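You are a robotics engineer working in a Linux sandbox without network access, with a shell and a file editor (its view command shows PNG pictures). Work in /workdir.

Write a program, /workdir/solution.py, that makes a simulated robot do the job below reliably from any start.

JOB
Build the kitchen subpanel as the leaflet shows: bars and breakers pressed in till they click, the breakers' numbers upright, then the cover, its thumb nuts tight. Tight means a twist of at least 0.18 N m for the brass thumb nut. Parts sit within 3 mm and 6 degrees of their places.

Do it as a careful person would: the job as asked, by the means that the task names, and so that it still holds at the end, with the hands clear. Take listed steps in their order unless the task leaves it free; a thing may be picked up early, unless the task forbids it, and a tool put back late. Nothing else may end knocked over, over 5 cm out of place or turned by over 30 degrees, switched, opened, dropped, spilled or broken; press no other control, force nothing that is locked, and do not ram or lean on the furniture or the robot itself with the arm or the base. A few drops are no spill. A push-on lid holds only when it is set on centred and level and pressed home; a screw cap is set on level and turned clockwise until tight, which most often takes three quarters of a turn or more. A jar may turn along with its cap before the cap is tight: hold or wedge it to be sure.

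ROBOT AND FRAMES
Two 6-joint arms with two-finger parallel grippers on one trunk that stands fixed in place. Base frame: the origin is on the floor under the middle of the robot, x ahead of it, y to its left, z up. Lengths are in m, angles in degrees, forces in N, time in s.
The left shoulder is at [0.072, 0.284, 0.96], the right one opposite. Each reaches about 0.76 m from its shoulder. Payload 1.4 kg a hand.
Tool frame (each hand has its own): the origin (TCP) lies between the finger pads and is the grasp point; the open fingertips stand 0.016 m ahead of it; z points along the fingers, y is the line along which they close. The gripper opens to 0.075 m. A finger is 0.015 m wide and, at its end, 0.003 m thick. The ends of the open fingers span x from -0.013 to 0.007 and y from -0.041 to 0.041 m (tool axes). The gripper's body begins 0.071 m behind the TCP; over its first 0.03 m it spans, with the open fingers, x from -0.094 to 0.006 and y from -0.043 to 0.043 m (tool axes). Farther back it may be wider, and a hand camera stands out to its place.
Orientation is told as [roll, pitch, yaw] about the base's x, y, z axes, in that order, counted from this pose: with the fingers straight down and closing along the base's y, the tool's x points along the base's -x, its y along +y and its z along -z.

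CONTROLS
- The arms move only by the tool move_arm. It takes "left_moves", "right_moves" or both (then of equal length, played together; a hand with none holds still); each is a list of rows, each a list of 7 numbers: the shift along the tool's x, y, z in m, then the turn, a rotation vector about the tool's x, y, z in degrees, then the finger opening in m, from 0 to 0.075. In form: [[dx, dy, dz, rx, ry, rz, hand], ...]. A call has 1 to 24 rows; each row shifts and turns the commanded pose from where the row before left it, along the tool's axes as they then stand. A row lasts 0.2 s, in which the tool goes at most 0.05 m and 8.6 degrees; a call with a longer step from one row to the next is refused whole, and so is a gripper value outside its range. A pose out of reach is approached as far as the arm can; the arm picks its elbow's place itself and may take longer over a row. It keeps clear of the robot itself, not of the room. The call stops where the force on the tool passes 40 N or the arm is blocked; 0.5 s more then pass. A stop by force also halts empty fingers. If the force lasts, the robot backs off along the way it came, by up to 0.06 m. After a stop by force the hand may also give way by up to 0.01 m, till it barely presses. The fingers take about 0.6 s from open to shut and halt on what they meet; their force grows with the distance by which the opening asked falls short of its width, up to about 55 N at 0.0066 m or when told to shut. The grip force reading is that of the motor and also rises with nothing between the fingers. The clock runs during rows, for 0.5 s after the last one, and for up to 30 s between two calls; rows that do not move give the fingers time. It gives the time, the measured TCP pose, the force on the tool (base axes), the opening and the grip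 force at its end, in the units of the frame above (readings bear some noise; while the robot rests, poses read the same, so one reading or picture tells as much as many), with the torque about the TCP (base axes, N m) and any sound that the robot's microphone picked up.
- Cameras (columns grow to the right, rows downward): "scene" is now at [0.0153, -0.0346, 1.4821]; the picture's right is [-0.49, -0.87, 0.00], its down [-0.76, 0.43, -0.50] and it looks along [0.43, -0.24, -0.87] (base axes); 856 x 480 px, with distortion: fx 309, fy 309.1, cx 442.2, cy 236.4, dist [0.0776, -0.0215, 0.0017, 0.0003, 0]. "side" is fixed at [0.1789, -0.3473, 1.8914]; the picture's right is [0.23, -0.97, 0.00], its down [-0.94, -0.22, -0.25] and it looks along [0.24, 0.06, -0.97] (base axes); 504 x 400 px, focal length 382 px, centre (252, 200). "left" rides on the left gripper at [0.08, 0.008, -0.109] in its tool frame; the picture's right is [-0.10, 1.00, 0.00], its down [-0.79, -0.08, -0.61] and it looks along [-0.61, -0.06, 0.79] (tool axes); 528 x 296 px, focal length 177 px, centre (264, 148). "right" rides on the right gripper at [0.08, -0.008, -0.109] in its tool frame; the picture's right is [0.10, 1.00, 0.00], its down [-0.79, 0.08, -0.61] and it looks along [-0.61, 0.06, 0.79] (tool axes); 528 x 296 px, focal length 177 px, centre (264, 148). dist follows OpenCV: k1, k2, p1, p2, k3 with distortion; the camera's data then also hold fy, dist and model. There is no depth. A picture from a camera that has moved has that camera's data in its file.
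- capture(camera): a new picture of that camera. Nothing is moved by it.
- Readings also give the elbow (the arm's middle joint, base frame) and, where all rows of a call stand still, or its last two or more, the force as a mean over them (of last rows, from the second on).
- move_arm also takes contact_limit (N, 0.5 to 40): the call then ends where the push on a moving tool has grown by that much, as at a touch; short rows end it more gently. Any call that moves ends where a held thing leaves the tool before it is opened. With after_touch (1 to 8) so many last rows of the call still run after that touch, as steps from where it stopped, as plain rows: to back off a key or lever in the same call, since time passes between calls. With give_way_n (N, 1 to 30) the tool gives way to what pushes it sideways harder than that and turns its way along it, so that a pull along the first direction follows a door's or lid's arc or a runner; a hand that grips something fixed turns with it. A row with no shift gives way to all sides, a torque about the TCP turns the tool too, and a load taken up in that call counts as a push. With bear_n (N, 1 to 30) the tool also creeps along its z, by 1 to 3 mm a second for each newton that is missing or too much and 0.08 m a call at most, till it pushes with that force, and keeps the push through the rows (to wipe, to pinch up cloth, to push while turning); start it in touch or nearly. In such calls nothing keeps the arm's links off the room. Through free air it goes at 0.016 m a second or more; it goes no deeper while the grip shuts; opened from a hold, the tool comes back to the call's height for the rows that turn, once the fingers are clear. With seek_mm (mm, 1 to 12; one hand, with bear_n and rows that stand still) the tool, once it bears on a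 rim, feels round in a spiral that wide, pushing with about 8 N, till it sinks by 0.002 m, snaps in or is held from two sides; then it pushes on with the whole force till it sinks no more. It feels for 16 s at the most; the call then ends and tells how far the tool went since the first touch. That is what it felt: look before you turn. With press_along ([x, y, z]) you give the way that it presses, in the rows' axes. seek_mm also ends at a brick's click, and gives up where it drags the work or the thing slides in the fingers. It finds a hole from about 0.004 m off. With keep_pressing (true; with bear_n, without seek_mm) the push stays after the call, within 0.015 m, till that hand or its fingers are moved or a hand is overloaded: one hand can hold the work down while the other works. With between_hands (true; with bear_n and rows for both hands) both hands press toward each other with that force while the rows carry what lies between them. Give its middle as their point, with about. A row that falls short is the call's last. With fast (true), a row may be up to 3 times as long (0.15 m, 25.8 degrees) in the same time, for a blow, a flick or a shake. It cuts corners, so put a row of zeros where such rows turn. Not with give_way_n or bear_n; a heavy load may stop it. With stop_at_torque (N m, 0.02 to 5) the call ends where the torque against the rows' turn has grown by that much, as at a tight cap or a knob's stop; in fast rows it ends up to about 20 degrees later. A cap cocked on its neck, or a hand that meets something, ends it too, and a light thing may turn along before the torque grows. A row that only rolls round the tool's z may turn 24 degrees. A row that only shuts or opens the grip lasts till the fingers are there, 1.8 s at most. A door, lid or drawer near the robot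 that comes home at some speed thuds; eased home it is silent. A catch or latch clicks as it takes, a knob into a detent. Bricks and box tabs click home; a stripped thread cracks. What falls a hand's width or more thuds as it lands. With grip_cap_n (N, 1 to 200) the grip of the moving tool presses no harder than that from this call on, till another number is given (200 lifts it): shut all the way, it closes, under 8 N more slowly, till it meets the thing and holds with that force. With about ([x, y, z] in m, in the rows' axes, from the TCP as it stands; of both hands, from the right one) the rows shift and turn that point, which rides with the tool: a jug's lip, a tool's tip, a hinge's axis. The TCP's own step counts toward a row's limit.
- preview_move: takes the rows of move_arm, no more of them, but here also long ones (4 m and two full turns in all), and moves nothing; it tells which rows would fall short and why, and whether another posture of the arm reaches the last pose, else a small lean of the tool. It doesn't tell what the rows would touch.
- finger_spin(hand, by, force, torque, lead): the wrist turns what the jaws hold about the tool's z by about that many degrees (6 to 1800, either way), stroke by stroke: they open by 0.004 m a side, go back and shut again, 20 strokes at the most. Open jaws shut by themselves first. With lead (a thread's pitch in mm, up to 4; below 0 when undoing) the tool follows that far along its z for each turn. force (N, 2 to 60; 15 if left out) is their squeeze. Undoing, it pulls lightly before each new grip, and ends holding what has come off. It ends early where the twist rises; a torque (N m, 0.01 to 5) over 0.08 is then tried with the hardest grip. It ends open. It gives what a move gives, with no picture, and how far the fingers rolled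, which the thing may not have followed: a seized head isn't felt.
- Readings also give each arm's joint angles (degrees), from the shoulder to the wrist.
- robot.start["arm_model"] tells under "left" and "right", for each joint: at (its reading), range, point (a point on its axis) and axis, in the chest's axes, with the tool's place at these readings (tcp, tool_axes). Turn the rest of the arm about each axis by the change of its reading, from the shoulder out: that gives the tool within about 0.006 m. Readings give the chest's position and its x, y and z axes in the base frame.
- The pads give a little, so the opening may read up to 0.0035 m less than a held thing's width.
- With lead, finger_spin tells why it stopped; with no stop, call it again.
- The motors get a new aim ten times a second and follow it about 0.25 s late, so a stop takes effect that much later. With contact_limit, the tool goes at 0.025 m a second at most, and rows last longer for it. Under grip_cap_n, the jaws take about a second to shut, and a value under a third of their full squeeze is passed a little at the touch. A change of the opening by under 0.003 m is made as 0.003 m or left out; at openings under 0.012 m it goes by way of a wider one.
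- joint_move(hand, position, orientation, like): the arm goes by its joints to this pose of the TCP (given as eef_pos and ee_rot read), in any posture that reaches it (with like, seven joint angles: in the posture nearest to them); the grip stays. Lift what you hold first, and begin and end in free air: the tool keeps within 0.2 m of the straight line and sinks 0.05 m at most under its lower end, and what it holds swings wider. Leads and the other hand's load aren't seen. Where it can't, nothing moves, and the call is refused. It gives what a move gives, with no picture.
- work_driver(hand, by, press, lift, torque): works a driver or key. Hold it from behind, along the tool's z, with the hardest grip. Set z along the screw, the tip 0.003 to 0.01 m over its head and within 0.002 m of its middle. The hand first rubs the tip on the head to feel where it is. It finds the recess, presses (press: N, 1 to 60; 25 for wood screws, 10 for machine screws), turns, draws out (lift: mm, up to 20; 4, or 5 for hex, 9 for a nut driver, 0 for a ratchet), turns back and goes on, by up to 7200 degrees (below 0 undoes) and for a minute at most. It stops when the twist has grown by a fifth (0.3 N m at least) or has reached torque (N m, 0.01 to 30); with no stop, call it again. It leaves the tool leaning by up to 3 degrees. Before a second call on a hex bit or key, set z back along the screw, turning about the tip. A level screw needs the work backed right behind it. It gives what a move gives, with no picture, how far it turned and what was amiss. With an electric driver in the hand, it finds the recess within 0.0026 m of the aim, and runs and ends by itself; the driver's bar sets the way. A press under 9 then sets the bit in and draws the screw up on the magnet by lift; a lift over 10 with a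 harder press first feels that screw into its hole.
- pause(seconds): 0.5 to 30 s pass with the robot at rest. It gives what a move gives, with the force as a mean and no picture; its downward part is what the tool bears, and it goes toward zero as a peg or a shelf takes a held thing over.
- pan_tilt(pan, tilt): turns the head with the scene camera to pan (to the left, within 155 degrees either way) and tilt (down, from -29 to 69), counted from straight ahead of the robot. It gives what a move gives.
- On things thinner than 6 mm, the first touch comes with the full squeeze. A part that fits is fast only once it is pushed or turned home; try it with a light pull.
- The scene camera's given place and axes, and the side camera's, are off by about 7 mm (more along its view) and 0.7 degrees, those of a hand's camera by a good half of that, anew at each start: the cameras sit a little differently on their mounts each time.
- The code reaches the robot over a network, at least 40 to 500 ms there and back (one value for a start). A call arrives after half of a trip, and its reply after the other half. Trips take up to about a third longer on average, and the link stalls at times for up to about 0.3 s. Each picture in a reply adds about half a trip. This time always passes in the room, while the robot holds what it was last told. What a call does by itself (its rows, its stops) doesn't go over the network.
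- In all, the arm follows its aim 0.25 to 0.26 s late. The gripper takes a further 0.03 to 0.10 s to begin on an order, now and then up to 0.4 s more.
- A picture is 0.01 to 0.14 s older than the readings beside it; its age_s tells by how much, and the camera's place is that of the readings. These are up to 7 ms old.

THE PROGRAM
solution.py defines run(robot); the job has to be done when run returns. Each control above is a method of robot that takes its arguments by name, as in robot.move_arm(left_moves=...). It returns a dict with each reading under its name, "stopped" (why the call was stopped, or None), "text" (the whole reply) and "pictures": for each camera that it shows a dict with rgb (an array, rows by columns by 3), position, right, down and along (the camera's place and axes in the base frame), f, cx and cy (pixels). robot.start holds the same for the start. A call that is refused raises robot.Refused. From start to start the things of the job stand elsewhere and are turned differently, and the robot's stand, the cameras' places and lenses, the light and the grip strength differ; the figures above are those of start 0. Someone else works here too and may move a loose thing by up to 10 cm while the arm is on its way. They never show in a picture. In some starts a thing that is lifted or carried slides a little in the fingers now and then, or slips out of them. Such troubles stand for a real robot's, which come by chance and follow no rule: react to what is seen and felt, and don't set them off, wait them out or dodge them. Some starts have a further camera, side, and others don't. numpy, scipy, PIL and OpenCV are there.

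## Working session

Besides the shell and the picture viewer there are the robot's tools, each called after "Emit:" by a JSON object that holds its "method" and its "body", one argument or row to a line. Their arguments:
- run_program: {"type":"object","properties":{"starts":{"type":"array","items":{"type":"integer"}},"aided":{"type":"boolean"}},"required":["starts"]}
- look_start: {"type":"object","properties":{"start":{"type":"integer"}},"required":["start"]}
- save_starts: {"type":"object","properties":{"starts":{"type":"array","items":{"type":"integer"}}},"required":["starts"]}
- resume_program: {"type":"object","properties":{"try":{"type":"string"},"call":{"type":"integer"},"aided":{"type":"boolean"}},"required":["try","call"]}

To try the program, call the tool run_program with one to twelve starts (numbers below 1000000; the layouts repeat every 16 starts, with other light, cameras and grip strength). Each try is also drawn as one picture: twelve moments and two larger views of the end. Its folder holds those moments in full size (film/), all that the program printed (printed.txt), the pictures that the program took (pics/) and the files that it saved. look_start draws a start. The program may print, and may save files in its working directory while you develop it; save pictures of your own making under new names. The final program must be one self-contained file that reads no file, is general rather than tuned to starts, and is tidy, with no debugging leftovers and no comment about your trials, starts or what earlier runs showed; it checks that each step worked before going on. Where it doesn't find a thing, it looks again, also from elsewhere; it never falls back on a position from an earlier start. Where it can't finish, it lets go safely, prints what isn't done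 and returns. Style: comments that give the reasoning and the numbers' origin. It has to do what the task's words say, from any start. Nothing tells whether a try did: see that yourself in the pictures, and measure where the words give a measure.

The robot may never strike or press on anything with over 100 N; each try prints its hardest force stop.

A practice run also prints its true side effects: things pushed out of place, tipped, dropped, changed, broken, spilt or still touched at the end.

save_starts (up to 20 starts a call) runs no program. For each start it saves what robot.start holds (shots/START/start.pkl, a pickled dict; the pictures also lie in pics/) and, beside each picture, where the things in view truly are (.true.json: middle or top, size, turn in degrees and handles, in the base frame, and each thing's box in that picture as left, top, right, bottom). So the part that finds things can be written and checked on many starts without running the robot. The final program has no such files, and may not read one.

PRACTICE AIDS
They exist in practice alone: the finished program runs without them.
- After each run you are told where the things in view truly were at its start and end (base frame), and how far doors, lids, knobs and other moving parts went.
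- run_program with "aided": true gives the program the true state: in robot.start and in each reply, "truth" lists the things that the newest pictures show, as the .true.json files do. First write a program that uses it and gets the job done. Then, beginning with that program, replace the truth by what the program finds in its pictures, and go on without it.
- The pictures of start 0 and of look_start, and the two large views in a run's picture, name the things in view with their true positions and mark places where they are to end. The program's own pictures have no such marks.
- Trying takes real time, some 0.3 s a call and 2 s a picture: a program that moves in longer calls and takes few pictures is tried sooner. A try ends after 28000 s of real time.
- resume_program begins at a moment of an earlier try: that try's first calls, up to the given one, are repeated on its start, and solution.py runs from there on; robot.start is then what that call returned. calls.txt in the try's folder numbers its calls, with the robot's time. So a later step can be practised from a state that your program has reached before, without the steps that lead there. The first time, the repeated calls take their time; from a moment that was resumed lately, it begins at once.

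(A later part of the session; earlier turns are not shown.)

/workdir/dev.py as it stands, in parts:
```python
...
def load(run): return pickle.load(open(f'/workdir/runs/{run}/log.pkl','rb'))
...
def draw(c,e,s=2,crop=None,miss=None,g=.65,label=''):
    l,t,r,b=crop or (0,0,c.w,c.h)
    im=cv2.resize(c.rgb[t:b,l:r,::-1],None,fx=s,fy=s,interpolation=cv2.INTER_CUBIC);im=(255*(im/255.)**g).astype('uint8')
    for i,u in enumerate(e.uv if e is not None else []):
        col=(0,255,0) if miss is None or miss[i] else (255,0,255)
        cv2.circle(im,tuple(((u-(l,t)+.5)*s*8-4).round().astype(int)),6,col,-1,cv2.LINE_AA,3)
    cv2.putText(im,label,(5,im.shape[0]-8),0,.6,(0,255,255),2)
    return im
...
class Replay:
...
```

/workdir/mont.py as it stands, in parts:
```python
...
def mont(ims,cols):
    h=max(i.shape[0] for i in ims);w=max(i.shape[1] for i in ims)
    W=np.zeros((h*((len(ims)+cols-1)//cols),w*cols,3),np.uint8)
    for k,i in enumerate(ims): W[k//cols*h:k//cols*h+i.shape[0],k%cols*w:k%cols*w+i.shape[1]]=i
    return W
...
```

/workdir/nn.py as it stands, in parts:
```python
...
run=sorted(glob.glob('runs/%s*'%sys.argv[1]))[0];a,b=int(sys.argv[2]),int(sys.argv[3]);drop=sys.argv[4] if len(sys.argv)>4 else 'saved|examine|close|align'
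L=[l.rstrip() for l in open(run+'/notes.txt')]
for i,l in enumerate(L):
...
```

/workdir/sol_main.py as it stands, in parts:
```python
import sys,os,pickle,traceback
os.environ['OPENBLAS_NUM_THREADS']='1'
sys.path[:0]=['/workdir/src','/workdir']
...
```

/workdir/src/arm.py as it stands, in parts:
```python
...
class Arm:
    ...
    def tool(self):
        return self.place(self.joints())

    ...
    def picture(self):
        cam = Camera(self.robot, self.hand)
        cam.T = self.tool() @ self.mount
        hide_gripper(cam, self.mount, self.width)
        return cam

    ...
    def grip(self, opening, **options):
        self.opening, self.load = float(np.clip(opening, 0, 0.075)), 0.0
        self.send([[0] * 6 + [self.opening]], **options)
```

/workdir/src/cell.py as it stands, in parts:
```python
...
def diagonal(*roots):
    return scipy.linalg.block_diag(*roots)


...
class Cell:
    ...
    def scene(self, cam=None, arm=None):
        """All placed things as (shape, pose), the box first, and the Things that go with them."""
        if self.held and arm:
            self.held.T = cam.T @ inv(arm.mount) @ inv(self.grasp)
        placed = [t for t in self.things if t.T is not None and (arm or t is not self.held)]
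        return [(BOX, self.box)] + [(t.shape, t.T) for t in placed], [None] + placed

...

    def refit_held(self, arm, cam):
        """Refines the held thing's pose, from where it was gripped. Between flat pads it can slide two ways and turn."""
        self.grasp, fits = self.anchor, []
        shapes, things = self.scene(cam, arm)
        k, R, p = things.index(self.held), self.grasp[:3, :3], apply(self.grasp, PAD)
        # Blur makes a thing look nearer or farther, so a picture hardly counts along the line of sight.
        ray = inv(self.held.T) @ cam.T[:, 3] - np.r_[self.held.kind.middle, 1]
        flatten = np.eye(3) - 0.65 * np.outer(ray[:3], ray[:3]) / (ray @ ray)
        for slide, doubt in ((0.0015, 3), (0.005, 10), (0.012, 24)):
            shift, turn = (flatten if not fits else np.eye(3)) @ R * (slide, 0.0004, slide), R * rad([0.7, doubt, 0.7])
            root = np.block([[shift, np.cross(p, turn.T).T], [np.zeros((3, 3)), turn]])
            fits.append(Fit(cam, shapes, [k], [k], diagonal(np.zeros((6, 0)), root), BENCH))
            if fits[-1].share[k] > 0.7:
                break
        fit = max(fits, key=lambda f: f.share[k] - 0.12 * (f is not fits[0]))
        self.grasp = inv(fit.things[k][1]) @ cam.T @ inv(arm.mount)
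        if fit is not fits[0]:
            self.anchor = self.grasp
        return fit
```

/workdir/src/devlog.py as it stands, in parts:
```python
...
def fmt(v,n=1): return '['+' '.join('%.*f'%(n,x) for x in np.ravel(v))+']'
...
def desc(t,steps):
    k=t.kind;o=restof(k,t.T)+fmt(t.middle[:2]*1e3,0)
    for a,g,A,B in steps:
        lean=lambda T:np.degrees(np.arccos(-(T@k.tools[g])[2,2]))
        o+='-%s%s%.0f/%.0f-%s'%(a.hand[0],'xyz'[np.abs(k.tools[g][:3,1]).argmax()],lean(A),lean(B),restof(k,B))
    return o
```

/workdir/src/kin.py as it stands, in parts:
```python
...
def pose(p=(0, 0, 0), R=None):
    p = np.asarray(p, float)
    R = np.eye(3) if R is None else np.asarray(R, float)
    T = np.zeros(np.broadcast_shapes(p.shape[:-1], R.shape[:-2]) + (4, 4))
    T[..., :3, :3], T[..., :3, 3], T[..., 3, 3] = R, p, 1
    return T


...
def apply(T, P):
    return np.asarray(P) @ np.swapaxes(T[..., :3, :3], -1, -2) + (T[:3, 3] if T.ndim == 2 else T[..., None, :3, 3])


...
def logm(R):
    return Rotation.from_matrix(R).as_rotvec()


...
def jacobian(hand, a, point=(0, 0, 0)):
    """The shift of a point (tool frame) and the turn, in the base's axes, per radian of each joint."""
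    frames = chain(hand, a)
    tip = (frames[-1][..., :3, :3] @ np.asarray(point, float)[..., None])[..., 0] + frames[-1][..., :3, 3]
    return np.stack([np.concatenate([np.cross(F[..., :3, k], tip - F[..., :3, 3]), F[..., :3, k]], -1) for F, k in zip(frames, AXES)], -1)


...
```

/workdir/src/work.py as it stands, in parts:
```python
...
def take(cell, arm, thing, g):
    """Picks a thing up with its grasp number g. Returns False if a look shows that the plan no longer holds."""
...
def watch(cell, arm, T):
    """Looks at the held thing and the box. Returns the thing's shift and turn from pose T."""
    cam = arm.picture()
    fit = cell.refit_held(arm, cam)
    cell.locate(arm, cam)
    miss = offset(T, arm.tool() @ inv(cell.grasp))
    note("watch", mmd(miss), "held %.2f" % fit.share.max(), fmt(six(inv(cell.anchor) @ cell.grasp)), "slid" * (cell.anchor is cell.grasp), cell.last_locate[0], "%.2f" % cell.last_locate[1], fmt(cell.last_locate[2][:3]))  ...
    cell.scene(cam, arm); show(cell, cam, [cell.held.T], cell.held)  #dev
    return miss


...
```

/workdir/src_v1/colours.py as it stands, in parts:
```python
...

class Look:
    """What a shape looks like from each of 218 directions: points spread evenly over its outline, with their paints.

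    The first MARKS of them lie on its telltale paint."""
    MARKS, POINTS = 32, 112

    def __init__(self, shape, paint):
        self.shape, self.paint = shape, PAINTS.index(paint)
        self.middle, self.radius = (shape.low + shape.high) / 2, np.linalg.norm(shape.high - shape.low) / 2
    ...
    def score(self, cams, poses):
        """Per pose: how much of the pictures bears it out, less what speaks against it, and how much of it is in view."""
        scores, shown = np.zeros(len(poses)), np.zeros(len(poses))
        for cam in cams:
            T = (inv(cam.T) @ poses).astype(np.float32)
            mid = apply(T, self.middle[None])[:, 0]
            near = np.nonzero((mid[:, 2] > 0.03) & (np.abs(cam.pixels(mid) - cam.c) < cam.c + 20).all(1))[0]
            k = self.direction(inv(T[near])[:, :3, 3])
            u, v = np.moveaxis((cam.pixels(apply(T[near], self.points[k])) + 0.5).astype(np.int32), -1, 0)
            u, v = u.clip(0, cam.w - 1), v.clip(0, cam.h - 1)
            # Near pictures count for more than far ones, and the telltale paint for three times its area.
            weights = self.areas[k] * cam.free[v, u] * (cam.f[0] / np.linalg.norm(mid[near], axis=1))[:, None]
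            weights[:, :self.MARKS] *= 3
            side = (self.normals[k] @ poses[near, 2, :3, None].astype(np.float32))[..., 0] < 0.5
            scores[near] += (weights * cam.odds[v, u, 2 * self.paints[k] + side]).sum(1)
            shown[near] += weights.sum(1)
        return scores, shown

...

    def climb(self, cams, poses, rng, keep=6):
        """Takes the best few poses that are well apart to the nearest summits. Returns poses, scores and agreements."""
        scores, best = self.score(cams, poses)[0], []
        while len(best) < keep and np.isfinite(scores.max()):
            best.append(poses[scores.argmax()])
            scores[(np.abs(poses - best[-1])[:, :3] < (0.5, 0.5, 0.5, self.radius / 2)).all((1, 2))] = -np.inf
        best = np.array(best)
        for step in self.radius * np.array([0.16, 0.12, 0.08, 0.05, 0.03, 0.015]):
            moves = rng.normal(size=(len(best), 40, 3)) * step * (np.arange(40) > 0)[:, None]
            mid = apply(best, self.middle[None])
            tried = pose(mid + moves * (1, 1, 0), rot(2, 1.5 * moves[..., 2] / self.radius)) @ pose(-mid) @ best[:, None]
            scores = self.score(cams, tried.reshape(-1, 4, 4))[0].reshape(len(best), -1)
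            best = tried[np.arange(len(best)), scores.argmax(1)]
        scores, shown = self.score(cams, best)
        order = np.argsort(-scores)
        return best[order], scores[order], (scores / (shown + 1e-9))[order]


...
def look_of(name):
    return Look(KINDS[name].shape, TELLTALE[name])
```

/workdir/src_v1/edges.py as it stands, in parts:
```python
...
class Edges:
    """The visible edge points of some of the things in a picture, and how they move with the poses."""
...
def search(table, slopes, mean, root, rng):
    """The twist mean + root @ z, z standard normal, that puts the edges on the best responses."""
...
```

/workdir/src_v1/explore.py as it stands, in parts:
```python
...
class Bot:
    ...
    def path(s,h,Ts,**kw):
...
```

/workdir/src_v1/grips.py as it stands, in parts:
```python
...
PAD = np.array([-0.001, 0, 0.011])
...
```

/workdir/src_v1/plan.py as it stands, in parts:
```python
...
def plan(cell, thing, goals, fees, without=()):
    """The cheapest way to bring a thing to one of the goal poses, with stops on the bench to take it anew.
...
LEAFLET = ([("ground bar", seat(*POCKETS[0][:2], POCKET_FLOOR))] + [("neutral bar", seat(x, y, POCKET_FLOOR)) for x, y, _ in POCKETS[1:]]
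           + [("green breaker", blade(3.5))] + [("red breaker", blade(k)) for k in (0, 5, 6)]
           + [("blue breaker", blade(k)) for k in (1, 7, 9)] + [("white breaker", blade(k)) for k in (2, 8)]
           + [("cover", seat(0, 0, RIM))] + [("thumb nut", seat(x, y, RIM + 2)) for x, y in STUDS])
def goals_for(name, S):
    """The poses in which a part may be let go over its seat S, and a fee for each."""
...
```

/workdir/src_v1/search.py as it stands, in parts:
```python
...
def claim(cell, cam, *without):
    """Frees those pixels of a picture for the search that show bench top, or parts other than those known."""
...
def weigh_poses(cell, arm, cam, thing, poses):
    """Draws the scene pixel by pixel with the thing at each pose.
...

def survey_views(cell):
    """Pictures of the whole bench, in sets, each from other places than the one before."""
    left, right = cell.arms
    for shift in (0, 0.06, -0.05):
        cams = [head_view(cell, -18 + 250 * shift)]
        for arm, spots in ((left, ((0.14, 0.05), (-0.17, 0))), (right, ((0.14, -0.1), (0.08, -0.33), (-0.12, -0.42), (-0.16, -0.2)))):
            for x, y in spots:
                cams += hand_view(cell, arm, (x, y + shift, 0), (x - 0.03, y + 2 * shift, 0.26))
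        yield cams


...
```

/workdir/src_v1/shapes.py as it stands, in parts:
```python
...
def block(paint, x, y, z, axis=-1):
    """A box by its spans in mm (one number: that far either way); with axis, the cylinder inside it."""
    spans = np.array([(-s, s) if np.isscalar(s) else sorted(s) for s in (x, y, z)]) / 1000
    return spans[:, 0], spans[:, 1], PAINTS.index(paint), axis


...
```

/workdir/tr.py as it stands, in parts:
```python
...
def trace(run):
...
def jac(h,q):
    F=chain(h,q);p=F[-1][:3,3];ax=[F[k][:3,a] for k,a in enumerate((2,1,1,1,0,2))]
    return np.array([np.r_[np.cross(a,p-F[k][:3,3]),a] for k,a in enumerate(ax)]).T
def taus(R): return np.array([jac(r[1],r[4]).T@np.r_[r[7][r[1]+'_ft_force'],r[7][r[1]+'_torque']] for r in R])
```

View /workdir/v/a.png

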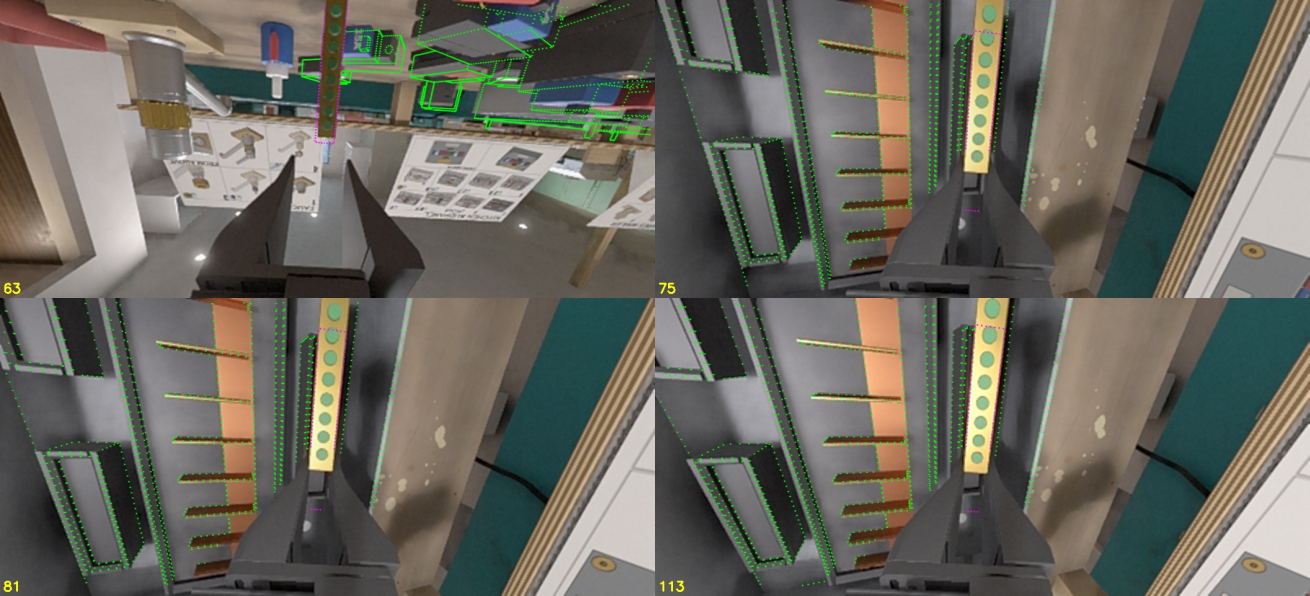

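```bash
cd /workdir && cat > mkheld.py <<'E'
import sys,os,re,pickle,glob
os.environ['OPENBLAS_NUM_THREADS']='1'
sys.path[:0]=['/workdir/src_v1']
from work import *
def tape(run):
    out=[];f=open(run+'/log.pk','rb')
    while True:
        try: out.append(pickle.load(f))
        except Exception: return out
out=[]
for run in sorted(glob.glob('runs/023_*')):
    T={e['n']:e for e in tape(run) if e['call']=='capture'};L=[l.split() for l in open(run+'/notes.txt') if l[0].isdigit()]
    cnt=0
    for i,w in enumerate(L):
        if w[2]!='plan': continue
        n=int(w[0]);name=' '.join(w[3:5]);pics=[]
        for v in L[i+1:]:
            if v[2]=='plan': break
            if v[2]=='align': pics.append(int(v[0]))
        if not pics: continue
        cnt+=1
        if cnt>28: break
        C=pickle.load(open(f'{run}/c/{n}.cell','rb'))
        k=sum(t.home for t in C.things)
        best=None
        for nm,S in LEAFLET:
            if nm!=name: continue
            goals,fees=goals_for(name,C.box@S)
            if any(t.home and np.linalg.norm((t.T-C.box@S)[:3,3])<.005 for t in C.things): continue
            for t in C.things:
                if t.name==name and not t.home and t.T is not None and fmt(t.middle[:2]*1e3,0) in ' '.join(w):
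                    cost,steps=plan(C,t,goals,fees)
                    if steps and desc(t,steps) in ' '.join(w): best=(C.things.index(t),steps)
            if best: break
        if not best: continue
        j,steps=best
        out.append(dict(run=run,n=n,j=j,G=C.things[j].kind.tools[steps[0][1]],pics=[T[p] for p in pics[:2]]))
    print(run,len(out),flush=True);del T
pickle.dump(out,open('data/held.pk','wb'))
E
time python mkheld.py
```

```text
runs/023_start12 28
runs/023_start2 56
runs/023_start5 84
real	0m12.828s
user	0m11.834s
sys	0m0.920s
```

```bash
cd /workdir && python - <<'E'
p='src/colours.py';s=open(p).read()
s=s.replace('''    def climb(self, cams, poses, rng, keep=6):
        """Takes the best few poses that are well apart to the nearest summits. Returns poses, scores and agreements."""
''','''    def climb(self, cams, poses, rng, keep=6, normal=(0, 0, 1)):
        """Takes the best few poses that are well apart to the nearest summits, within the plane of this normal (zero: freely).

        Returns poses, scores and agreements."""
        along = np.outer(normal, normal)
        freedom = scipy.linalg.block_diag(np.eye(3) - along, 1.5 / self.radius * (along if along.any() else np.eye(3)))
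''')
s=s.replace('''            moves = rng.normal(size=(len(best), 40, 3)) * step * (np.arange(40) > 0)[:, None]
            mid = apply(best, self.middle[None])
            tried = pose(mid + moves * (1, 1, 0), rot(2, 1.5 * moves[..., 2] / self.radius)) @ pose(-mid) @ best[:, None]
''','''            moves = rng.normal(size=(len(best), 40, 6)) * step * (np.arange(40) > 0)[:, None] @ freedom
            mid, turns = apply(best, self.middle[None]), Rotation.from_rotvec(moves[..., 3:].reshape(-1, 3)).as_matrix()
            tried = pose(mid + moves[..., :3], turns.reshape(-1, 40, 3, 3)) @ pose(-mid) @ best[:, None]
''')
open(p,'w').write(s)
p='src/cell.py';s=open(p).read()
a=s.index('\n    def refit_held')
s=s[:a]
open(p,'w').write(s)
p='src/search.py';s=open(p).read()
s=s.replace('''def survey_views(''','''def refit_held(cell, arm, cam):
    """Finds the held thing's pose in the fingers. Between flat pads it can slide two ways and turn about the closing axis."""
    thing, rng, tool, cell.grasp = cell.held, np.random.default_rng(0), cam.T @ inv(arm.mount), cell.anchor
    shapes, things = cell.scene(cam, arm)
    k = things.index(thing)
    claim(cell, cam)
    cam.free = 1 - cam.hidden
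    slides = pose(PAD + rng.normal(size=(2000, 3)) * (0.016, 0, 0.016), rot(1, rng.normal(size=2000) * 0.3)) @ pose(-PAD)
    rough = look_of(thing.name).climb([cam], tool @ slides @ inv(cell.anchor), rng, 2, tool[:3, 1])[0]
    # Blur makes a thing look nearer or farther, so along the line of sight a picture hardly outweighs the pose at the grip.
    ray = (cam.T[:3, 3] - thing.middle) @ thing.T[:3, :3]
    priors = [(thing.T, 0.0015 * (np.eye(3) - 0.65 * np.outer(ray, ray) / (ray @ ray)), 3)] + [(T, 0.003 * np.eye(3), 5) for T in rough]
    poses, shares = [], []
    for T, slide, doubt in priors:
        grasp, shapes[k] = inv(T) @ tool, (thing.shape, T)
        turn = grasp[:3, :3] * rad([0.7, doubt, 0.7])
        root = np.block([[slide @ grasp[:3, :3] * (1, 0.25, 1), np.cross(apply(grasp, PAD), turn.T).T], [np.zeros((3, 3)), turn]])
        fit = Fit(cam, shapes, [k], [k], diagonal(np.zeros((6, 0)), root), BENCH)
        poses.append(fit.things[k][1]), shares.append(fit.share[k])
    gains, areas = weigh_poses(cell, arm, cam, thing, poses)
    merits = gains / (areas.max() + 1) + shares
    best = (merits + 0.1 * (np.arange(len(poses)) == 0)).argmax()
    cell.last_held = (merits, np.array(shares), [inv(tool) @ T for T in poses], best)  #dev
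    cell.grasp = inv(poses[best]) @ tool
    if best:
        cell.anchor = cell.grasp
    return shares[best]


def survey_views(''')
open(p,'w').write(s)
p='src/work.py';s=open(p).read()
s=s.replace("fit = cell.refit_held(arm, cam)","share = refit_held(cell, arm, cam)").replace('"held %.2f" % fit.share.max()','"held %.2f" % share')
open(p,'w').write(s)
E
cat > theld.py <<'E'
import sys,os,pickle,time
os.environ['OPENBLAS_NUM_THREADS']='1'
sys.path[:0]=['/workdir/src','/workdir']
from work import *
import dev
from mont import mont
ims=[];t0=time.time()
for d in pickle.load(open('data/held.pk','rb')):
    C=pickle.load(open(f"{d['run']}/c/{d['n']}.cell",'rb'));e=d['pics'][0];arm=C.arms[e['cam']=='right']
    arm.robot=dev.Replay(e);arm.take(e['last']);arm.fix=np.eye(4);cam=arm.picture();C.held=t=C.things[d['j']];C.anchor=C.grasp=d['G']
    refit_held(C,arm,cam);m,sh,P,b=C.last_held
    k=1+m[1:].argmax()
    def mv(P): return np.r_[apply(P@d['G'],PAD)*1e3-PAD*1e3,np.degrees(logm((P@d['G'])[:3,:3]))][[0,2,4]]
    print(d['run'][14:],e['n'],t.name[:5],fmt(m[[0,k]],2),fmt(sh[[0,k]],2),fmt(mv(P[0])),fmt(mv(P[k])),'SLID'*bool(b))
    if b:
        C.scene(cam,arm);E=Edges(cam,[(t.shape,t.T)],[0],BENCH);ims.append(dev.draw(cam,E,1,(130,0,400,230),label=str(e['n'])))
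print(time.time()-t0)
if ims: cv2.imwrite('v/a.png',mont(ims,6))
E
python theld.py
```

```text
12 55 groun [1.99 2.38] [0.54 0.89] [0.6 0.4 -2.6] [-3.2 5.0 -4.2] SLID
12 75 groun [2.11 2.33] [0.83 0.83] [0.0 -0.1 3.6] [48.1 9.1 -7.6] SLID
12 147 neutr [0.81 0.22] [0.65 0.36] [-1.8 -1.1 -1.4] [32.0 -1.3 -17.7] 
12 261 neutr [0.83 0.31] [0.61 0.29] [1.3 0.8 0.0] [-28.8 -2.8 35.8] 
12 281 neutr [1.10 0.96] [0.70 0.57] [-1.2 -0.7 -0.3] [-22.5 7.5 -46.0] 
12 312 green [1.38 1.31] [0.63 0.56] [-1.3 -0.9 -0.2] [0.1 -3.7 -3.9] 
12 334 green [1.76 1.80] [0.52 0.55] [-1.4 -0.6 -0.8] [-2.2 0.9 0.2] 
12 360 green [1.16 1.12] [0.39 0.39] [-3.7 -1.8 0.9] [-4.2 -5.0 -3.2] 
12 419 green [1.19 1.12] [0.45 0.35] [-1.3 -0.5 0.6] [4.2 -0.7 11.2] 
12 459 green [1.15 1.14] [0.50 0.50] [-0.0 0.4 -2.1] [-0.5 1.5 -2.1] 
12 501 green [1.22 1.23] [0.48 0.49] [-0.9 -0.6 -0.2] [-0.8 -0.9 -0.3] 
12 548 green [1.07 1.11] [0.45 0.47] [3.4 0.8 0.3] [3.9 -0.2 0.4] 
12 600 green [1.19 1.23] [0.49 0.52] [0.0 -0.8 -0.3] [0.6 -1.9 -0.2] 
12 659 green [1.06 1.08] [0.46 0.47] [1.2 0.2 -1.3] [1.7 -0.5 -1.1] 
12 699 green [1.32 1.32] [0.48 0.48] [1.7 0.6 -2.0] [1.8 0.3 -2.0] 
12 743 green [1.04 0.96] [0.34 0.31] [-2.1 -0.9 2.4] [1.5 3.2 12.6] 
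12 780 green [1.11 1.10] [0.49 0.48] [-0.0 0.1 -0.1] [-0.0 0.1 -0.1] 
12 828 red b [1.21 1.29] [0.48 0.55] [-0.2 -0.0 -0.5] [-6.6 8.1 -3.3] 
12 887 red b [1.11 1.14] [0.49 0.49] [1.4 0.5 -0.4] [2.4 -2.5 -1.6] 
12 941 red b [1.18 1.18] [0.43 0.42] [0.8 0.3 -0.8] [1.3 -1.8 -1.7] 
12 996 red b [1.19 1.18] [0.40 0.40] [-0.9 -0.4 -1.2] [-1.0 -0.3 -1.3] 
12 1036 red b [2.17 2.17] [0.72 0.71] [-0.1 0.0 -2.6] [-0.2 0.0 -2.9] 
12 1081 red b [1.21 1.37] [0.30 0.47] [0.6 0.5 -0.2] [-17.5 23.9 -1.5] SLID
12 1099 red b [0.97 0.80] [0.50 0.30] [-0.9 -0.4 -2.8] [14.0 -3.0 28.5] 
12 1150 red b [2.11 2.01] [0.78 0.68] [-0.9 -0.5 -1.7] [-2.4 1.6 -2.1] 
12 1168 red b [1.09 0.97] [0.48 0.30] [-0.3 -0.3 -0.7] [2.6 9.1 15.5] 
12 1222 red b [2.16 2.08] [0.79 0.72] [-0.1 0.0 -1.2] [-1.6 2.3 -1.5] 
12 1242 red b [1.23 1.09] [0.52 0.32] [0.7 0.2 -0.3] [2.7 10.2 17.8] 
2 49 groun [2.41 2.34] [0.92 0.84] [0.2 0.0 -0.1] [11.3 -14.1 -20.1] 
2 147 groun [2.37 2.26] [0.86 0.78] [1.0 0.4 0.3] [13.5 -15.0 -21.8] 
2 218 neutr [0.71 0.67] [0.79 0.88] [-1.4 -1.0 0.9] [10.3 -30.7 -60.3] 
2 256 neutr [2.62 2.48] [0.97 0.92] [0.6 0.2 -0.8] [-2.4 14.2 11.4] 
2 276 neutr [0.95 0.91] [0.78 0.76] [1.5 0.7 -0.8] [1.0 3.5 0.4] 
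2 315 green [1.56 1.57] [0.74 0.75] [0.0 0.4 -0.9] [-0.9 2.4 0.8] 
2 337 green [1.53 1.53] [0.74 0.74] [-1.8 -0.8 -3.3] [-1.9 -0.5 -3.3] 
2 379 green [1.22 1.42] [0.43 0.58] [-0.9 -0.7 1.2] [-0.6 -5.4 -1.7] SLID
2 435 green [1.35 1.46] [0.52 0.60] [1.7 0.4 1.7] [1.0 -3.7 -2.1] SLID
2 490 green [1.45 1.46] [0.65 0.64] [1.8 0.2 -1.6] [2.5 -0.6 -1.2] 
2 546 green [1.06 1.15] [0.45 0.55] [0.6 -0.2 0.3] [0.1 -3.6 -2.9] 
2 601 green [1.42 1.40] [0.60 0.59] [-0.2 -0.8 -0.3] [-0.0 -3.9 -2.6] 
2 658 green [0.31 1.76] [0.21 0.71] [1.1 0.5 -1.6] [16.5 13.7 1.5] SLID
2 742 red b [1.63 1.98] [0.37 0.64] [-2.8 -1.7 0.8] [-8.2 5.1 -0.9] SLID
2 764 red b [1.32 1.06] [0.54 0.36] [-1.5 -0.7 -0.7] [-1.7 -11.3 -14.6] 
2 807 red b [1.38 1.47] [0.63 0.66] [-0.5 -0.3 -1.8] [-2.2 2.5 -0.2] 
2 897 red b [1.80 1.78] [0.79 0.76] [-2.2 -1.4 1.1] [-4.9 2.4 0.6] 
2 920 red b [1.07 1.08] [0.54 0.28] [-0.4 -0.3 -1.5] [17.6 -13.0 20.1] 
2 997 red b [0.57 1.76] [0.23 0.71] [-0.6 -0.3 5.2] [15.6 0.9 -9.4] SLID
2 1076 blue  [1.04 -0.45] [0.33 0.27] [1.9 0.9 0.8] [-2.4 22.6 25.8] 
2 1105 blue  [0.66 0.84] [0.37 0.51] [-1.2 -0.4 0.9] [-5.2 10.8 15.7] SLID
2 1166 blue  [0.32 2.19] [0.15 0.78] [0.9 0.6 -0.3] [8.0 9.3 2.5] SLID
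2 1192 blue  [1.16 1.12] [0.53 0.53] [-0.8 -0.2 -1.7] [-2.0 -0.1 -4.5] 
2 1237 blue  [1.99 1.98] [0.84 0.84] [-0.4 -0.4 0.0] [0.1 -1.4 -0.1] 
2 1343 blue  [1.65 1.29] [0.59 0.33] [-2.6 -1.3 0.4] [-4.8 9.3 11.4] 
2 1496 blue  [1.65 1.64] [0.84 0.83] [-1.2 -0.6 1.6] [-1.5 0.1 2.5] 
2 1517 blue  [1.02 1.11] [0.58 0.31] [0.3 0.1 0.5] [32.3 -31.0 25.8] 
2 1543 blue  [1.28 1.33] [0.61 0.32] [-1.7 -0.4 2.5] [12.1 -12.4 13.5] 
5 50 groun [1.90 1.89] [0.79 0.69] [0.8 0.5 -0.6] [6.4 -11.3 2.6] 
5 103 neutr [0.73 0.28] [0.82 0.49] [-0.0 -0.0 -0.5] [20.3 18.3 45.9] 
5 144 neutr [1.04 1.06] [0.72 0.72] [0.9 0.4 -0.5] [9.4 -12.5 -16.3] 
5 160 neutr [0.66 0.54] [0.69 0.59] [-1.8 -0.9 -1.1] [-2.3 -8.7 -8.6] 
5 198 green [1.39 1.36] [0.66 0.63] [-0.7 -0.1 0.1] [-1.0 0.4 0.7] 
5 219 green [1.41 1.41] [0.64 0.64] [-1.3 -0.7 -1.0] [-1.2 -1.1 -1.0] 
5 275 green [1.31 1.32] [0.61 0.62] [-0.3 -0.4 -0.8] [-0.2 -0.8 -1.0] 
5 326 green [1.50 1.49] [0.61 0.61] [1.2 0.7 -0.5] [1.2 0.7 -0.5] 
5 370 green [1.23 1.23] [0.59 0.59] [1.0 0.5 -2.0] [1.1 0.4 -1.8] 
5 427 green [1.28 1.29] [0.61 0.61] [0.6 -0.1 -0.9] [0.8 -0.5 -0.9] 
5 471 green [1.21 1.22] [0.60 0.61] [2.4 0.3 0.0] [2.7 -1.0 -0.6] 
5 510 green [1.47 1.48] [0.61 0.62] [2.9 0.8 -0.6] [3.1 0.4 -0.6] 
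5 548 green [1.39 1.39] [0.64 0.64] [0.4 0.3 -1.1] [0.5 0.2 -1.2] 
5 597 green [1.06 1.18] [0.51 0.59] [1.1 -0.3 -0.2] [2.5 -2.5 0.8] SLID
5 638 green [1.25 1.27] [0.58 0.60] [0.7 -0.2 -1.9] [0.9 -1.4 -2.5] 
5 684 green [1.13 1.13] [0.61 0.60] [-0.8 -0.9 -1.5] [-0.6 -1.7 -1.9] 
5 743 red b [1.24 1.33] [0.66 0.78] [0.7 0.2 -0.8] [2.3 -5.1 -2.8] 
5 765 red b [1.18 1.19] [0.64 0.63] [-0.2 -0.3 -0.3] [0.2 -1.0 -0.5] 
5 806 red b [1.24 1.21] [0.64 0.62] [2.1 1.0 -0.5] [1.4 3.0 0.2] 
5 867 red b [1.20 1.19] [0.62 0.60] [0.7 0.2 -0.5] [0.8 -0.3 -0.7] 
5 904 red b [1.13 1.13] [0.58 0.58] [-1.5 -0.6 -0.7] [-1.4 -1.0 -1.0] 
5 939 red b [1.19 1.19] [0.64 0.63] [0.3 0.0 -0.2] [0.7 -0.9 -0.5] 
5 977 red b [1.15 1.22] [0.57 0.62] [0.5 0.0 -1.3] [1.7 -3.6 -2.7] 
5 1032 red b [1.05 1.10] [0.53 0.58] [-1.2 -0.6 -0.4] [-0.3 -3.3 -1.4] 
5 1069 red b [1.17 1.19] [0.65 0.66] [0.2 -0.0 -0.4] [0.7 -1.7 -1.1] 
5 1127 red b [1.05 1.13] [0.58 0.64] [3.5 1.5 -0.6] [4.3 0.0 -0.7] 
5 1164 red b [1.18 1.29] [0.55 0.64] [2.6 1.1 0.6] [4.0 -2.9 -0.9] SLID
5 1205 red b [1.14 1.15] [0.57 0.57] [1.5 0.6 -0.3] [1.8 -0.1 -0.6] 
21.820799827575684
```

View /workdir/v/a.png

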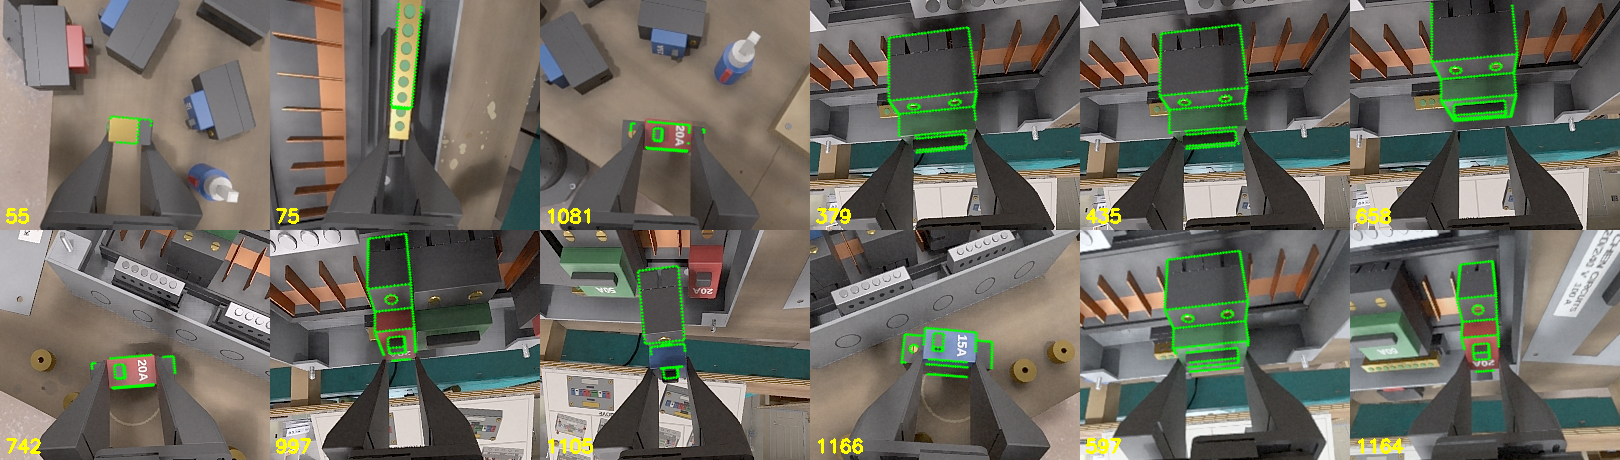

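```bash
cd /workdir && python - <<'E'
p='src/colours.py';s=open(p).read()
s=s.replace('''            u, v = u.clip(0, cam.w - 1), v.clip(0, cam.h - 1)
''','''            inside = (u >= 0) & (u < cam.w) & (v >= 0) & (v < cam.h)
            u, v = u * inside, v * inside
''').replace("weights = self.areas[k] * cam.free[v, u] *","weights = self.areas[k] * inside * cam.free[v, u] *")
s=s.replace('''        scores, best = self.score(cams, poses)[0], []
        while len(best) < keep and np.isfinite(scores.max()):
            best.append(poses[scores.argmax()])
            scores[(np.abs(poses - best[-1])[:, :3] < (0.5, 0.5, 0.5, self.radius / 2)).all((1, 2))] = -np.inf
        best = np.array(best)
''','''        best = foremost(poses, self.score(cams, poses)[0], keep, self.radius / 2)
''')
s=s.replace('''class Look:''','''def foremost(poses, scores, count, apart):
    """The poses with the highest scores, leaving out those nearer than apart (m) and 30 degrees to a better one."""
    best, scores = [], scores.copy()
    while len(best) < count and np.isfinite(scores.max()):
        best.append(poses[scores.argmax()])
        scores[(np.abs(poses - best[-1])[:, :3] < (0.5, 0.5, 0.5, apart)).all((1, 2))] = -np.inf
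    return np.array(best)


class Look:''')
open(p,'w').write(s)
p='src/search.py';s=open(p).read()
s=s.replace('''    slides = pose(PAD + rng.normal(size=(2000, 3)) * (0.016, 0, 0.016), rot(1, rng.normal(size=2000) * 0.3)) @ pose(-PAD)
    rough = look_of(thing.name).climb([cam], tool @ slides @ inv(cell.anchor), rng, 2, tool[:3, 1])[0]
''','''    slides = pose(PAD + rng.normal(size=(3000, 3)) * (0.015, 0, 0.015), rot(1, rng.normal(size=3000) * 0.08)) @ pose(-PAD)
    slides = tool @ slides @ inv(cell.anchor)
    rough = foremost(slides, look_of(thing.name).score([cam], slides)[0], 3, 0.006)
''')
s=s.replace('''    merits = gains / (areas.max() + 1) + shares
    best = (merits + 0.1 * (np.arange(len(poses)) == 0)).argmax()
''','''    turns = np.linalg.norm(logm((inv(thing.T) @ poses)[:, :3, :3]), axis=1)
    merits = gains / (areas.max() + 1) + shares - 2 * turns ** 2 - 0.1 * (np.arange(len(poses)) > 0)
    best = merits.argmax()
''').replace("[(T, 0.003 * np.eye(3), 5) for T in rough]","[(T, 0.003 * np.eye(3), 4) for T in rough]")
open(p,'w').write(s)
E
sed -i "s/^    print(d\['run'\]/    if m[k]>m[0]-.06: print(d['run']/" theld.py; python theld.py
```

```text
12 55 groun [1.96 2.23] [0.54 0.89] [0.6 0.4 -2.6] [-1.7 7.3 -1.3] SLID
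12 75 groun [1.92 2.37] [0.83 0.96] [0.0 -0.1 3.6] [19.1 -2.2 -4.2] SLID
12 334 green [1.75 1.74] [0.52 0.58] [-1.4 -0.6 -0.8] [-3.0 2.0 1.0] 
12 360 green [1.25 1.19] [0.39 0.42] [-3.7 -1.8 0.9] [-3.4 -3.4 0.1] 
12 600 green [1.33 1.27] [0.49 0.52] [0.0 -0.8 -0.3] [0.6 -1.9 -0.2] 
12 743 green [0.98 0.99] [0.34 0.47] [-2.1 -0.9 2.4] [-4.2 -0.3 -1.4] SLID
12 828 red b [1.22 1.19] [0.48 0.56] [-0.2 -0.0 -0.5] [-4.9 6.5 -2.3] 
12 887 red b [1.05 0.99] [0.49 0.50] [1.4 0.5 -0.4] [2.3 -1.9 -1.3] 
12 1081 red b [1.21 1.49] [0.30 0.58] [0.6 0.5 -0.2] [-8.6 13.1 -1.4] SLID
12 1168 red b [1.20 1.17] [0.48 0.55] [-0.3 -0.3 -0.7] [0.0 -2.8 -1.8] 
2 379 green [1.21 1.34] [0.43 0.61] [-0.9 -0.7 1.2] [-0.6 -5.0 -1.2] SLID
2 435 green [1.35 1.35] [0.52 0.59] [1.7 0.4 1.7] [1.1 -3.8 -2.0] 
2 546 green [1.28 1.34] [0.45 0.59] [0.6 -0.2 0.3] [0.9 -3.6 -1.4] SLID
2 601 green [1.42 1.37] [0.60 0.65] [-0.2 -0.8 -0.3] [0.2 -2.7 -1.2] 
2 658 green [0.31 1.67] [0.21 0.72] [1.1 0.5 -1.6] [16.5 13.7 1.4] SLID
2 742 red b [1.63 1.87] [0.37 0.63] [-2.8 -1.7 0.8] [-7.1 3.2 -1.8] SLID
2 764 red b [1.31 1.26] [0.54 0.60] [-1.5 -0.7 -0.7] [-2.1 -0.4 -1.7] 
2 807 red b [1.38 1.38] [0.63 0.67] [-0.5 -0.3 -1.8] [-2.5 2.9 -0.2] 
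2 997 red b [0.57 1.67] [0.23 0.71] [-0.6 -0.3 5.2] [15.8 1.4 -8.3] SLID
2 1076 blue  [1.04 1.35] [0.33 0.69] [1.9 0.9 0.8] [0.0 8.3 3.1] SLID
2 1105 blue  [0.66 1.04] [0.37 0.66] [-1.2 -0.4 0.9] [-4.0 -4.9 -1.2] SLID
2 1166 blue  [0.33 2.10] [0.15 0.79] [0.9 0.6 -0.3] [8.4 8.5 2.8] SLID
2 1517 blue  [1.54 1.55] [0.58 0.61] [0.3 0.1 0.5] [2.0 -1.6 2.2] SLID
5 597 green [1.27 1.32] [0.51 0.60] [1.1 -0.3 -0.2] [2.5 -2.6 0.9] SLID
5 743 red b [1.26 1.25] [0.66 0.76] [0.7 0.2 -0.8] [1.9 -3.9 -2.3] 
5 977 red b [1.08 1.04] [0.57 0.62] [0.5 0.0 -1.3] [2.2 -5.4 -3.4] 
5 1032 red b [1.09 1.05] [0.53 0.58] [-1.2 -0.6 -0.4] [-0.3 -3.3 -1.4] 
5 1127 red b [1.21 1.20] [0.58 0.63] [3.5 1.5 -0.6] [4.6 -2.0 -2.2] 
5 1164 red b [1.17 1.20] [0.55 0.65] [2.6 1.1 0.6] [3.8 -1.8 -0.4] SLID
25.78272581100464
```

View /workdir/v/a.png

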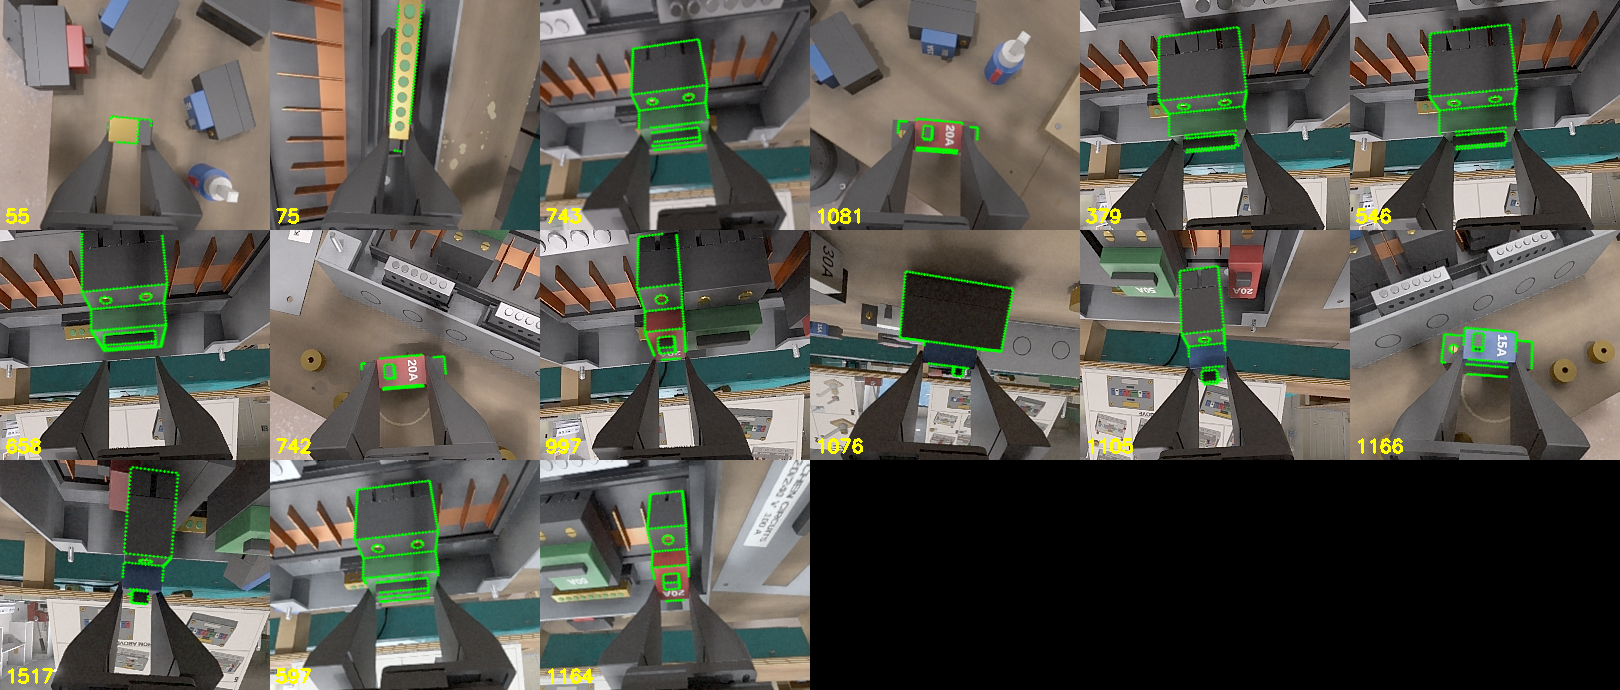

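```bash
cd /workdir && python tr.py 025 77 96; cat > t3.py <<'E'
import sys;sys.path[:0]=['/workdir/src','/workdir']
from tr import *
R=[r for r in trace('025') if 81<=r[0]<=95]
for r,t in zip(R,taus(R)): print(r[0],fmt(np.degrees(r[4])),fmt(jacobian(r[1],r[4],(0,0,.016))[2],3),fmt(t,2),r[7]['left_ft_force'])
E
python t3.py
```

```text
77 l 23 dcmd [-94.07 75.86 -51.77 -56.12 0.33 -0.06] dq [-94.66 74.50 -51.60 -55.41 0.63 0.51] lag [0.60 1.36 -0.17 -0.70 -0.30 -0.57] dp [464.0 -499.5 -207.6] q [-28 64 -41 -65 -2 1]
79 l 2 dcmd [0.00 2.19 -0.16 -1.11 0.00 -1.00] dq [0.10 1.48 1.71 -2.46 -0.07 -0.97] lag [0.50 2.07 -2.04 0.64 -0.23 -0.60] dp [-1.3 2.6 -21.6] q 
80 l 2 dcmd [-0.00 -0.00 0.00 -0.74 -0.00 -0.39] dq [0.13 0.62 -0.83 0.12 -0.12 -0.47] lag [0.36 1.45 -1.21 -0.22 -0.11 -0.52] dp [2.2 0.5 -1.5] q 
81 l 5 dcmd [0.00 1.60 -0.13 0.07 0.00 -0.00] dq [-0.08 0.35 0.61 -1.87 0.28 -0.00] lag [0.45 2.70 -1.95 1.72 -0.38 -0.52] dp [2.6 -1.5 -3.6] q 
82 l 4 dcmd [0.16 0.92 0.35 1.52 0.01 0.30] dq [0.08 0.47 -0.96 0.89 -0.08 0.01] lag [0.53 3.15 -0.64 2.35 -0.29 -0.24] dp [0.2 0.6 -0.8] q 
83 l 6 dcmd [0.01 1.82 0.93 1.52 -0.02 0.01] dq [0.08 1.02 -0.18 -1.55 0.34 -0.05] lag [0.46 3.94 0.48 5.42 -0.65 -0.18] dp [4.0 0.0 -6.4] q 
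84 l 2 dcmd [-0.01 -2.27 -1.94 -5.08 0.37 0.02] dq [0.00 0.02 0.73 -1.95 -0.02 0.01] lag [0.45 1.66 -2.19 2.28 -0.26 -0.17] dp [3.1 -1.7 -0.5] q 
85 l 2 dcmd [-0.01 -3.74 -0.82 1.57 -0.00 0.01] dq [0.11 -1.73 -1.16 3.39 -0.03 0.06] lag [0.33 -0.35 -1.85 0.46 -0.23 -0.22] dp [-1.3 1.9 18.6] q 
86 l 1 dcmd [0.00 0.00 0.00 0.00 0.00 0.00] dq [0.00 0.01 0.01 -0.02 0.00 0.00] lag [0.33 -0.36 -1.86 0.47 -0.23 -0.22] dp [0.0 0.0 -0.1] q 
87 l 1 dcmd [0.54 -1.17 -0.80 3.08 -0.72 1.45] dq [0.25 -1.40 -1.15 3.02 -0.40 1.28] lag [0.61 -0.13 -1.51 0.53 -0.55 -0.05] dp [-1.8 1.7 15.9] q 
89 l 2 dcmd [0.01 -0.01 4.22 -3.53 -1.10 -0.01] dq [0.15 0.04 2.94 -2.50 -1.27 0.04] lag [0.47 -0.18 -0.23 -0.50 -0.38 -0.09] dp [-4.6 0.1 -14.1] q 
90 l 2 dcmd [0.00 0.00 -0.00 0.00 -0.41 -0.52] dq [0.02 -0.10 1.30 -0.90 -0.29 -0.09] lag [0.44 -0.08 -1.53 0.40 -0.50 -0.52] dp [-2.4 0.7 -5.4] q 
91 l 8 dcmd [0.00 2.81 -0.16 0.09 0.01 -0.01] dq [-0.02 0.80 -0.37 0.09 -0.09 -0.21] lag [0.46 1.92 -1.31 0.41 -0.40 -0.32] dp [-0.8 0.1 -6.3] q [-28 66 -38 -69 -3 0]
92 l 5 dcmd [0.04 0.89 1.13 0.74 0.41 0.24] dq [-0.00 0.18 0.22 -1.11 0.31 -0.00] lag [0.51 2.63 -0.41 2.25 -0.29 -0.08] dp [2.6 -0.4 -1.0] q 
93 l 6 dcmd [0.01 1.80 0.98 1.55 0.05 -0.02] dq [0.02 0.59 0.62 -2.11 0.16 0.05] lag [0.49 3.85 -0.05 5.92 -0.40 -0.15] dp [3.0 -0.8 -5.6] q 
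94 l 6 dcmd [0.01 1.82 1.00 1.63 0.04 -0.02] dq [0.05 0.37 0.32 -1.09 0.14 0.03] lag [0.45 5.29 0.63 8.64 -0.49 -0.21] dp [1.6 0.2 -3.6] q 
95 l 2 dcmd [-0.02 -4.05 -1.86 -8.22 0.28 0.03] dq [0.17 -0.05 -0.86 0.81 0.02 0.02] lag [0.27 1.28 -0.37 -0.39 -0.23 -0.20] dp [2.1 1.1 4.3] q 
96 l 2 dcmd [0.03 -3.83 -2.37 4.28 -0.00 0.01] dq [-0.11 -1.56 -1.80 3.96 0.07 0.09] lag [0.41 -0.99 -0.94 -0.07 -0.31 -0.28] dp [-2.0 -0.2 19.6] q 
81 [-28.2 66.5 -39.5 -69.4 -1.4 -0.7] [-0.000 -0.628 -0.386 -0.140 -0.003 0.000] [-0.27 -1.52 -1.19 -0.57 -0.09 0.05] [1.3, -1.2, 2.1]
82 [-28.2 67.0 -40.4 -68.5 -1.5 -0.7] [-0.000 -0.628 -0.385 -0.139 -0.003 0.001] [0.18 -2.40 -1.05 -0.04 0.07 -0.04] [-1.8, 1.3, 4.6]
83 [-28.1 68.0 -40.6 -70.0 -1.2 -0.7] [-0.000 -0.631 -0.387 -0.141 -0.002 0.000] [0.08 -3.59 -1.71 -0.25 0.01 0.06] [-2.3, 1.3, 6.6]
84 [-28.1 68.0 -39.9 -72.0 -1.2 -0.7] [-0.000 -0.635 -0.390 -0.146 -0.002 0.000] [-0.17 0.50 1.72 1.55 -0.08 0.01] [-7.7, 3.9, 1.5]
85 [-28.0 66.3 -41.1 -68.6 -1.2 -0.7] [-0.000 -0.633 -0.391 -0.144 -0.002 0.000] [0.64 1.08 0.23 -0.24 0.18 -0.06] [2.7, -0.3, -2.4]
86 [-28.0 66.3 -41.1 -68.6 -1.2 -0.7] [-0.000 -0.633 -0.391 -0.144 -0.002 0.000] [-0.68 1.41 0.79 0.21 -0.16 0.03] [-0.2, -1.1, -2.4]
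87 [-27.7 64.9 -42.2 -65.6 -1.6 0.6] [-0.000 -0.630 -0.391 -0.142 -0.004 0.001] [0.04 0.81 0.46 0.12 0.04 -0.06] [0.2, 0.0, -1.4]
89 [-27.6 64.9 -39.3 -68.1 -2.9 0.6] [-0.000 -0.626 -0.387 -0.140 -0.007 0.002] [-0.44 -0.18 -0.17 -0.11 -0.08 0.01] [0.0, -0.8, 0.2]
90 [-27.6 64.8 -38.0 -69.0 -3.2 0.6] [-0.000 -0.624 -0.385 -0.139 -0.008 0.002] [-0.57 -0.45 -1.42 -1.26 -0.10 0.08] [5.5, -4.1, -0.9]
91 [-27.6 65.6 -38.3 -68.9 -3.3 0.4] [-0.000 -0.623 -0.382 -0.137 -0.008 0.002] [-0.78 0.04 1.21 1.21 -0.20 0.05] [-6.7, 2.2, 1.7]
92 [-27.6 65.8 -38.1 -70.0 -3.0 0.4] [-0.000 -0.625 -0.385 -0.140 -0.007 0.002] [0.26 -1.35 -0.40 0.13 0.04 -0.05] [-2.0, 1.6, 2.8]
93 [-27.5 66.4 -37.5 -72.1 -2.8 0.4] [-0.000 -0.629 -0.387 -0.143 -0.007 0.002] [-0.48 -3.03 -1.97 -0.78 -0.16 0.04] [0.3, -1.0, 4.7]
94 [-27.5 66.8 -37.2 -73.2 -2.7 0.4] [-0.000 -0.630 -0.388 -0.145 -0.006 0.002] [0.22 -5.75 -3.45 -1.18 0.02 -0.03] [0.0, 0.4, 9.4]
95 [-27.3 66.7 -38.0 -72.4 -2.7 0.5] [-0.000 -0.631 -0.389 -0.145 -0.006 0.002] [-0.59 0.96 2.50 2.09 -0.17 0.09] [-10.6, 4.5, 1.4]
```

```bash
cd /workdir && cat > t3.py <<'E'
import sys;sys.path[:0]=['/workdir/src','/workdir']
from tr import *
import re,glob
X=[];Y=[]
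for run in('023_start12','023_start2','023_start5'):
    ns=[int(l.split()[0]) for l in open(f'runs/{run}/notes.txt') if ' press ' in l]
    R={r[0]:r for r in trace(run)};first=None
    for n in ns:
        if n-1 not in ns: first=n
        r=R[n];rr=r[7];h=r[1]
        t=jac(h,r[4]).T@np.r_[rr[h+'_ft_force'],rr[h+'_torque']]
        if n-first>=2: X.append((r[3]-r[4])-(R[first][3]-R[first][4]));Y.append(-t)
X=np.array(X);Y=np.array(Y);print(len(X))
for j in range(6):
    A=np.c_[X[:,j],np.ones(len(X))];k=np.linalg.lstsq(A,Y[:,j],rcond=None)[0];print(j+1,fmt(k,2),'sd x %.1f'%np.degrees(X[:,j].std()),'res %.2f'%(A@k-Y[:,j]).std())
j=3
for a in range(-2,10): 
    m=(np.degrees(X[:,j])>=a)&(np.degrees(X[:,j])<a+1)
    if m.sum(): print(a,m.sum(),'%.2f'%Y[m,j].mean())
E
python t3.py
```

```text
532
1 [97.53 0.01] sd x 0.7 res 0.38
2 [78.47 1.90] sd x 2.3 res 0.80
3 [61.81 1.87] sd x 1.2 res 1.12
4 [12.66 0.09] sd x 1.6 res 0.53
5 [12.73 0.02] sd x 1.8 res 0.10
6 [11.27 -0.01] sd x 0.6 res 0.05
-2 77 -0.28
-1 145 -0.01
0 85 0.25
1 123 0.43
2 47 0.53
3 14 0.92
4 9 1.05
5 1 1.50
6 1 1.34
```

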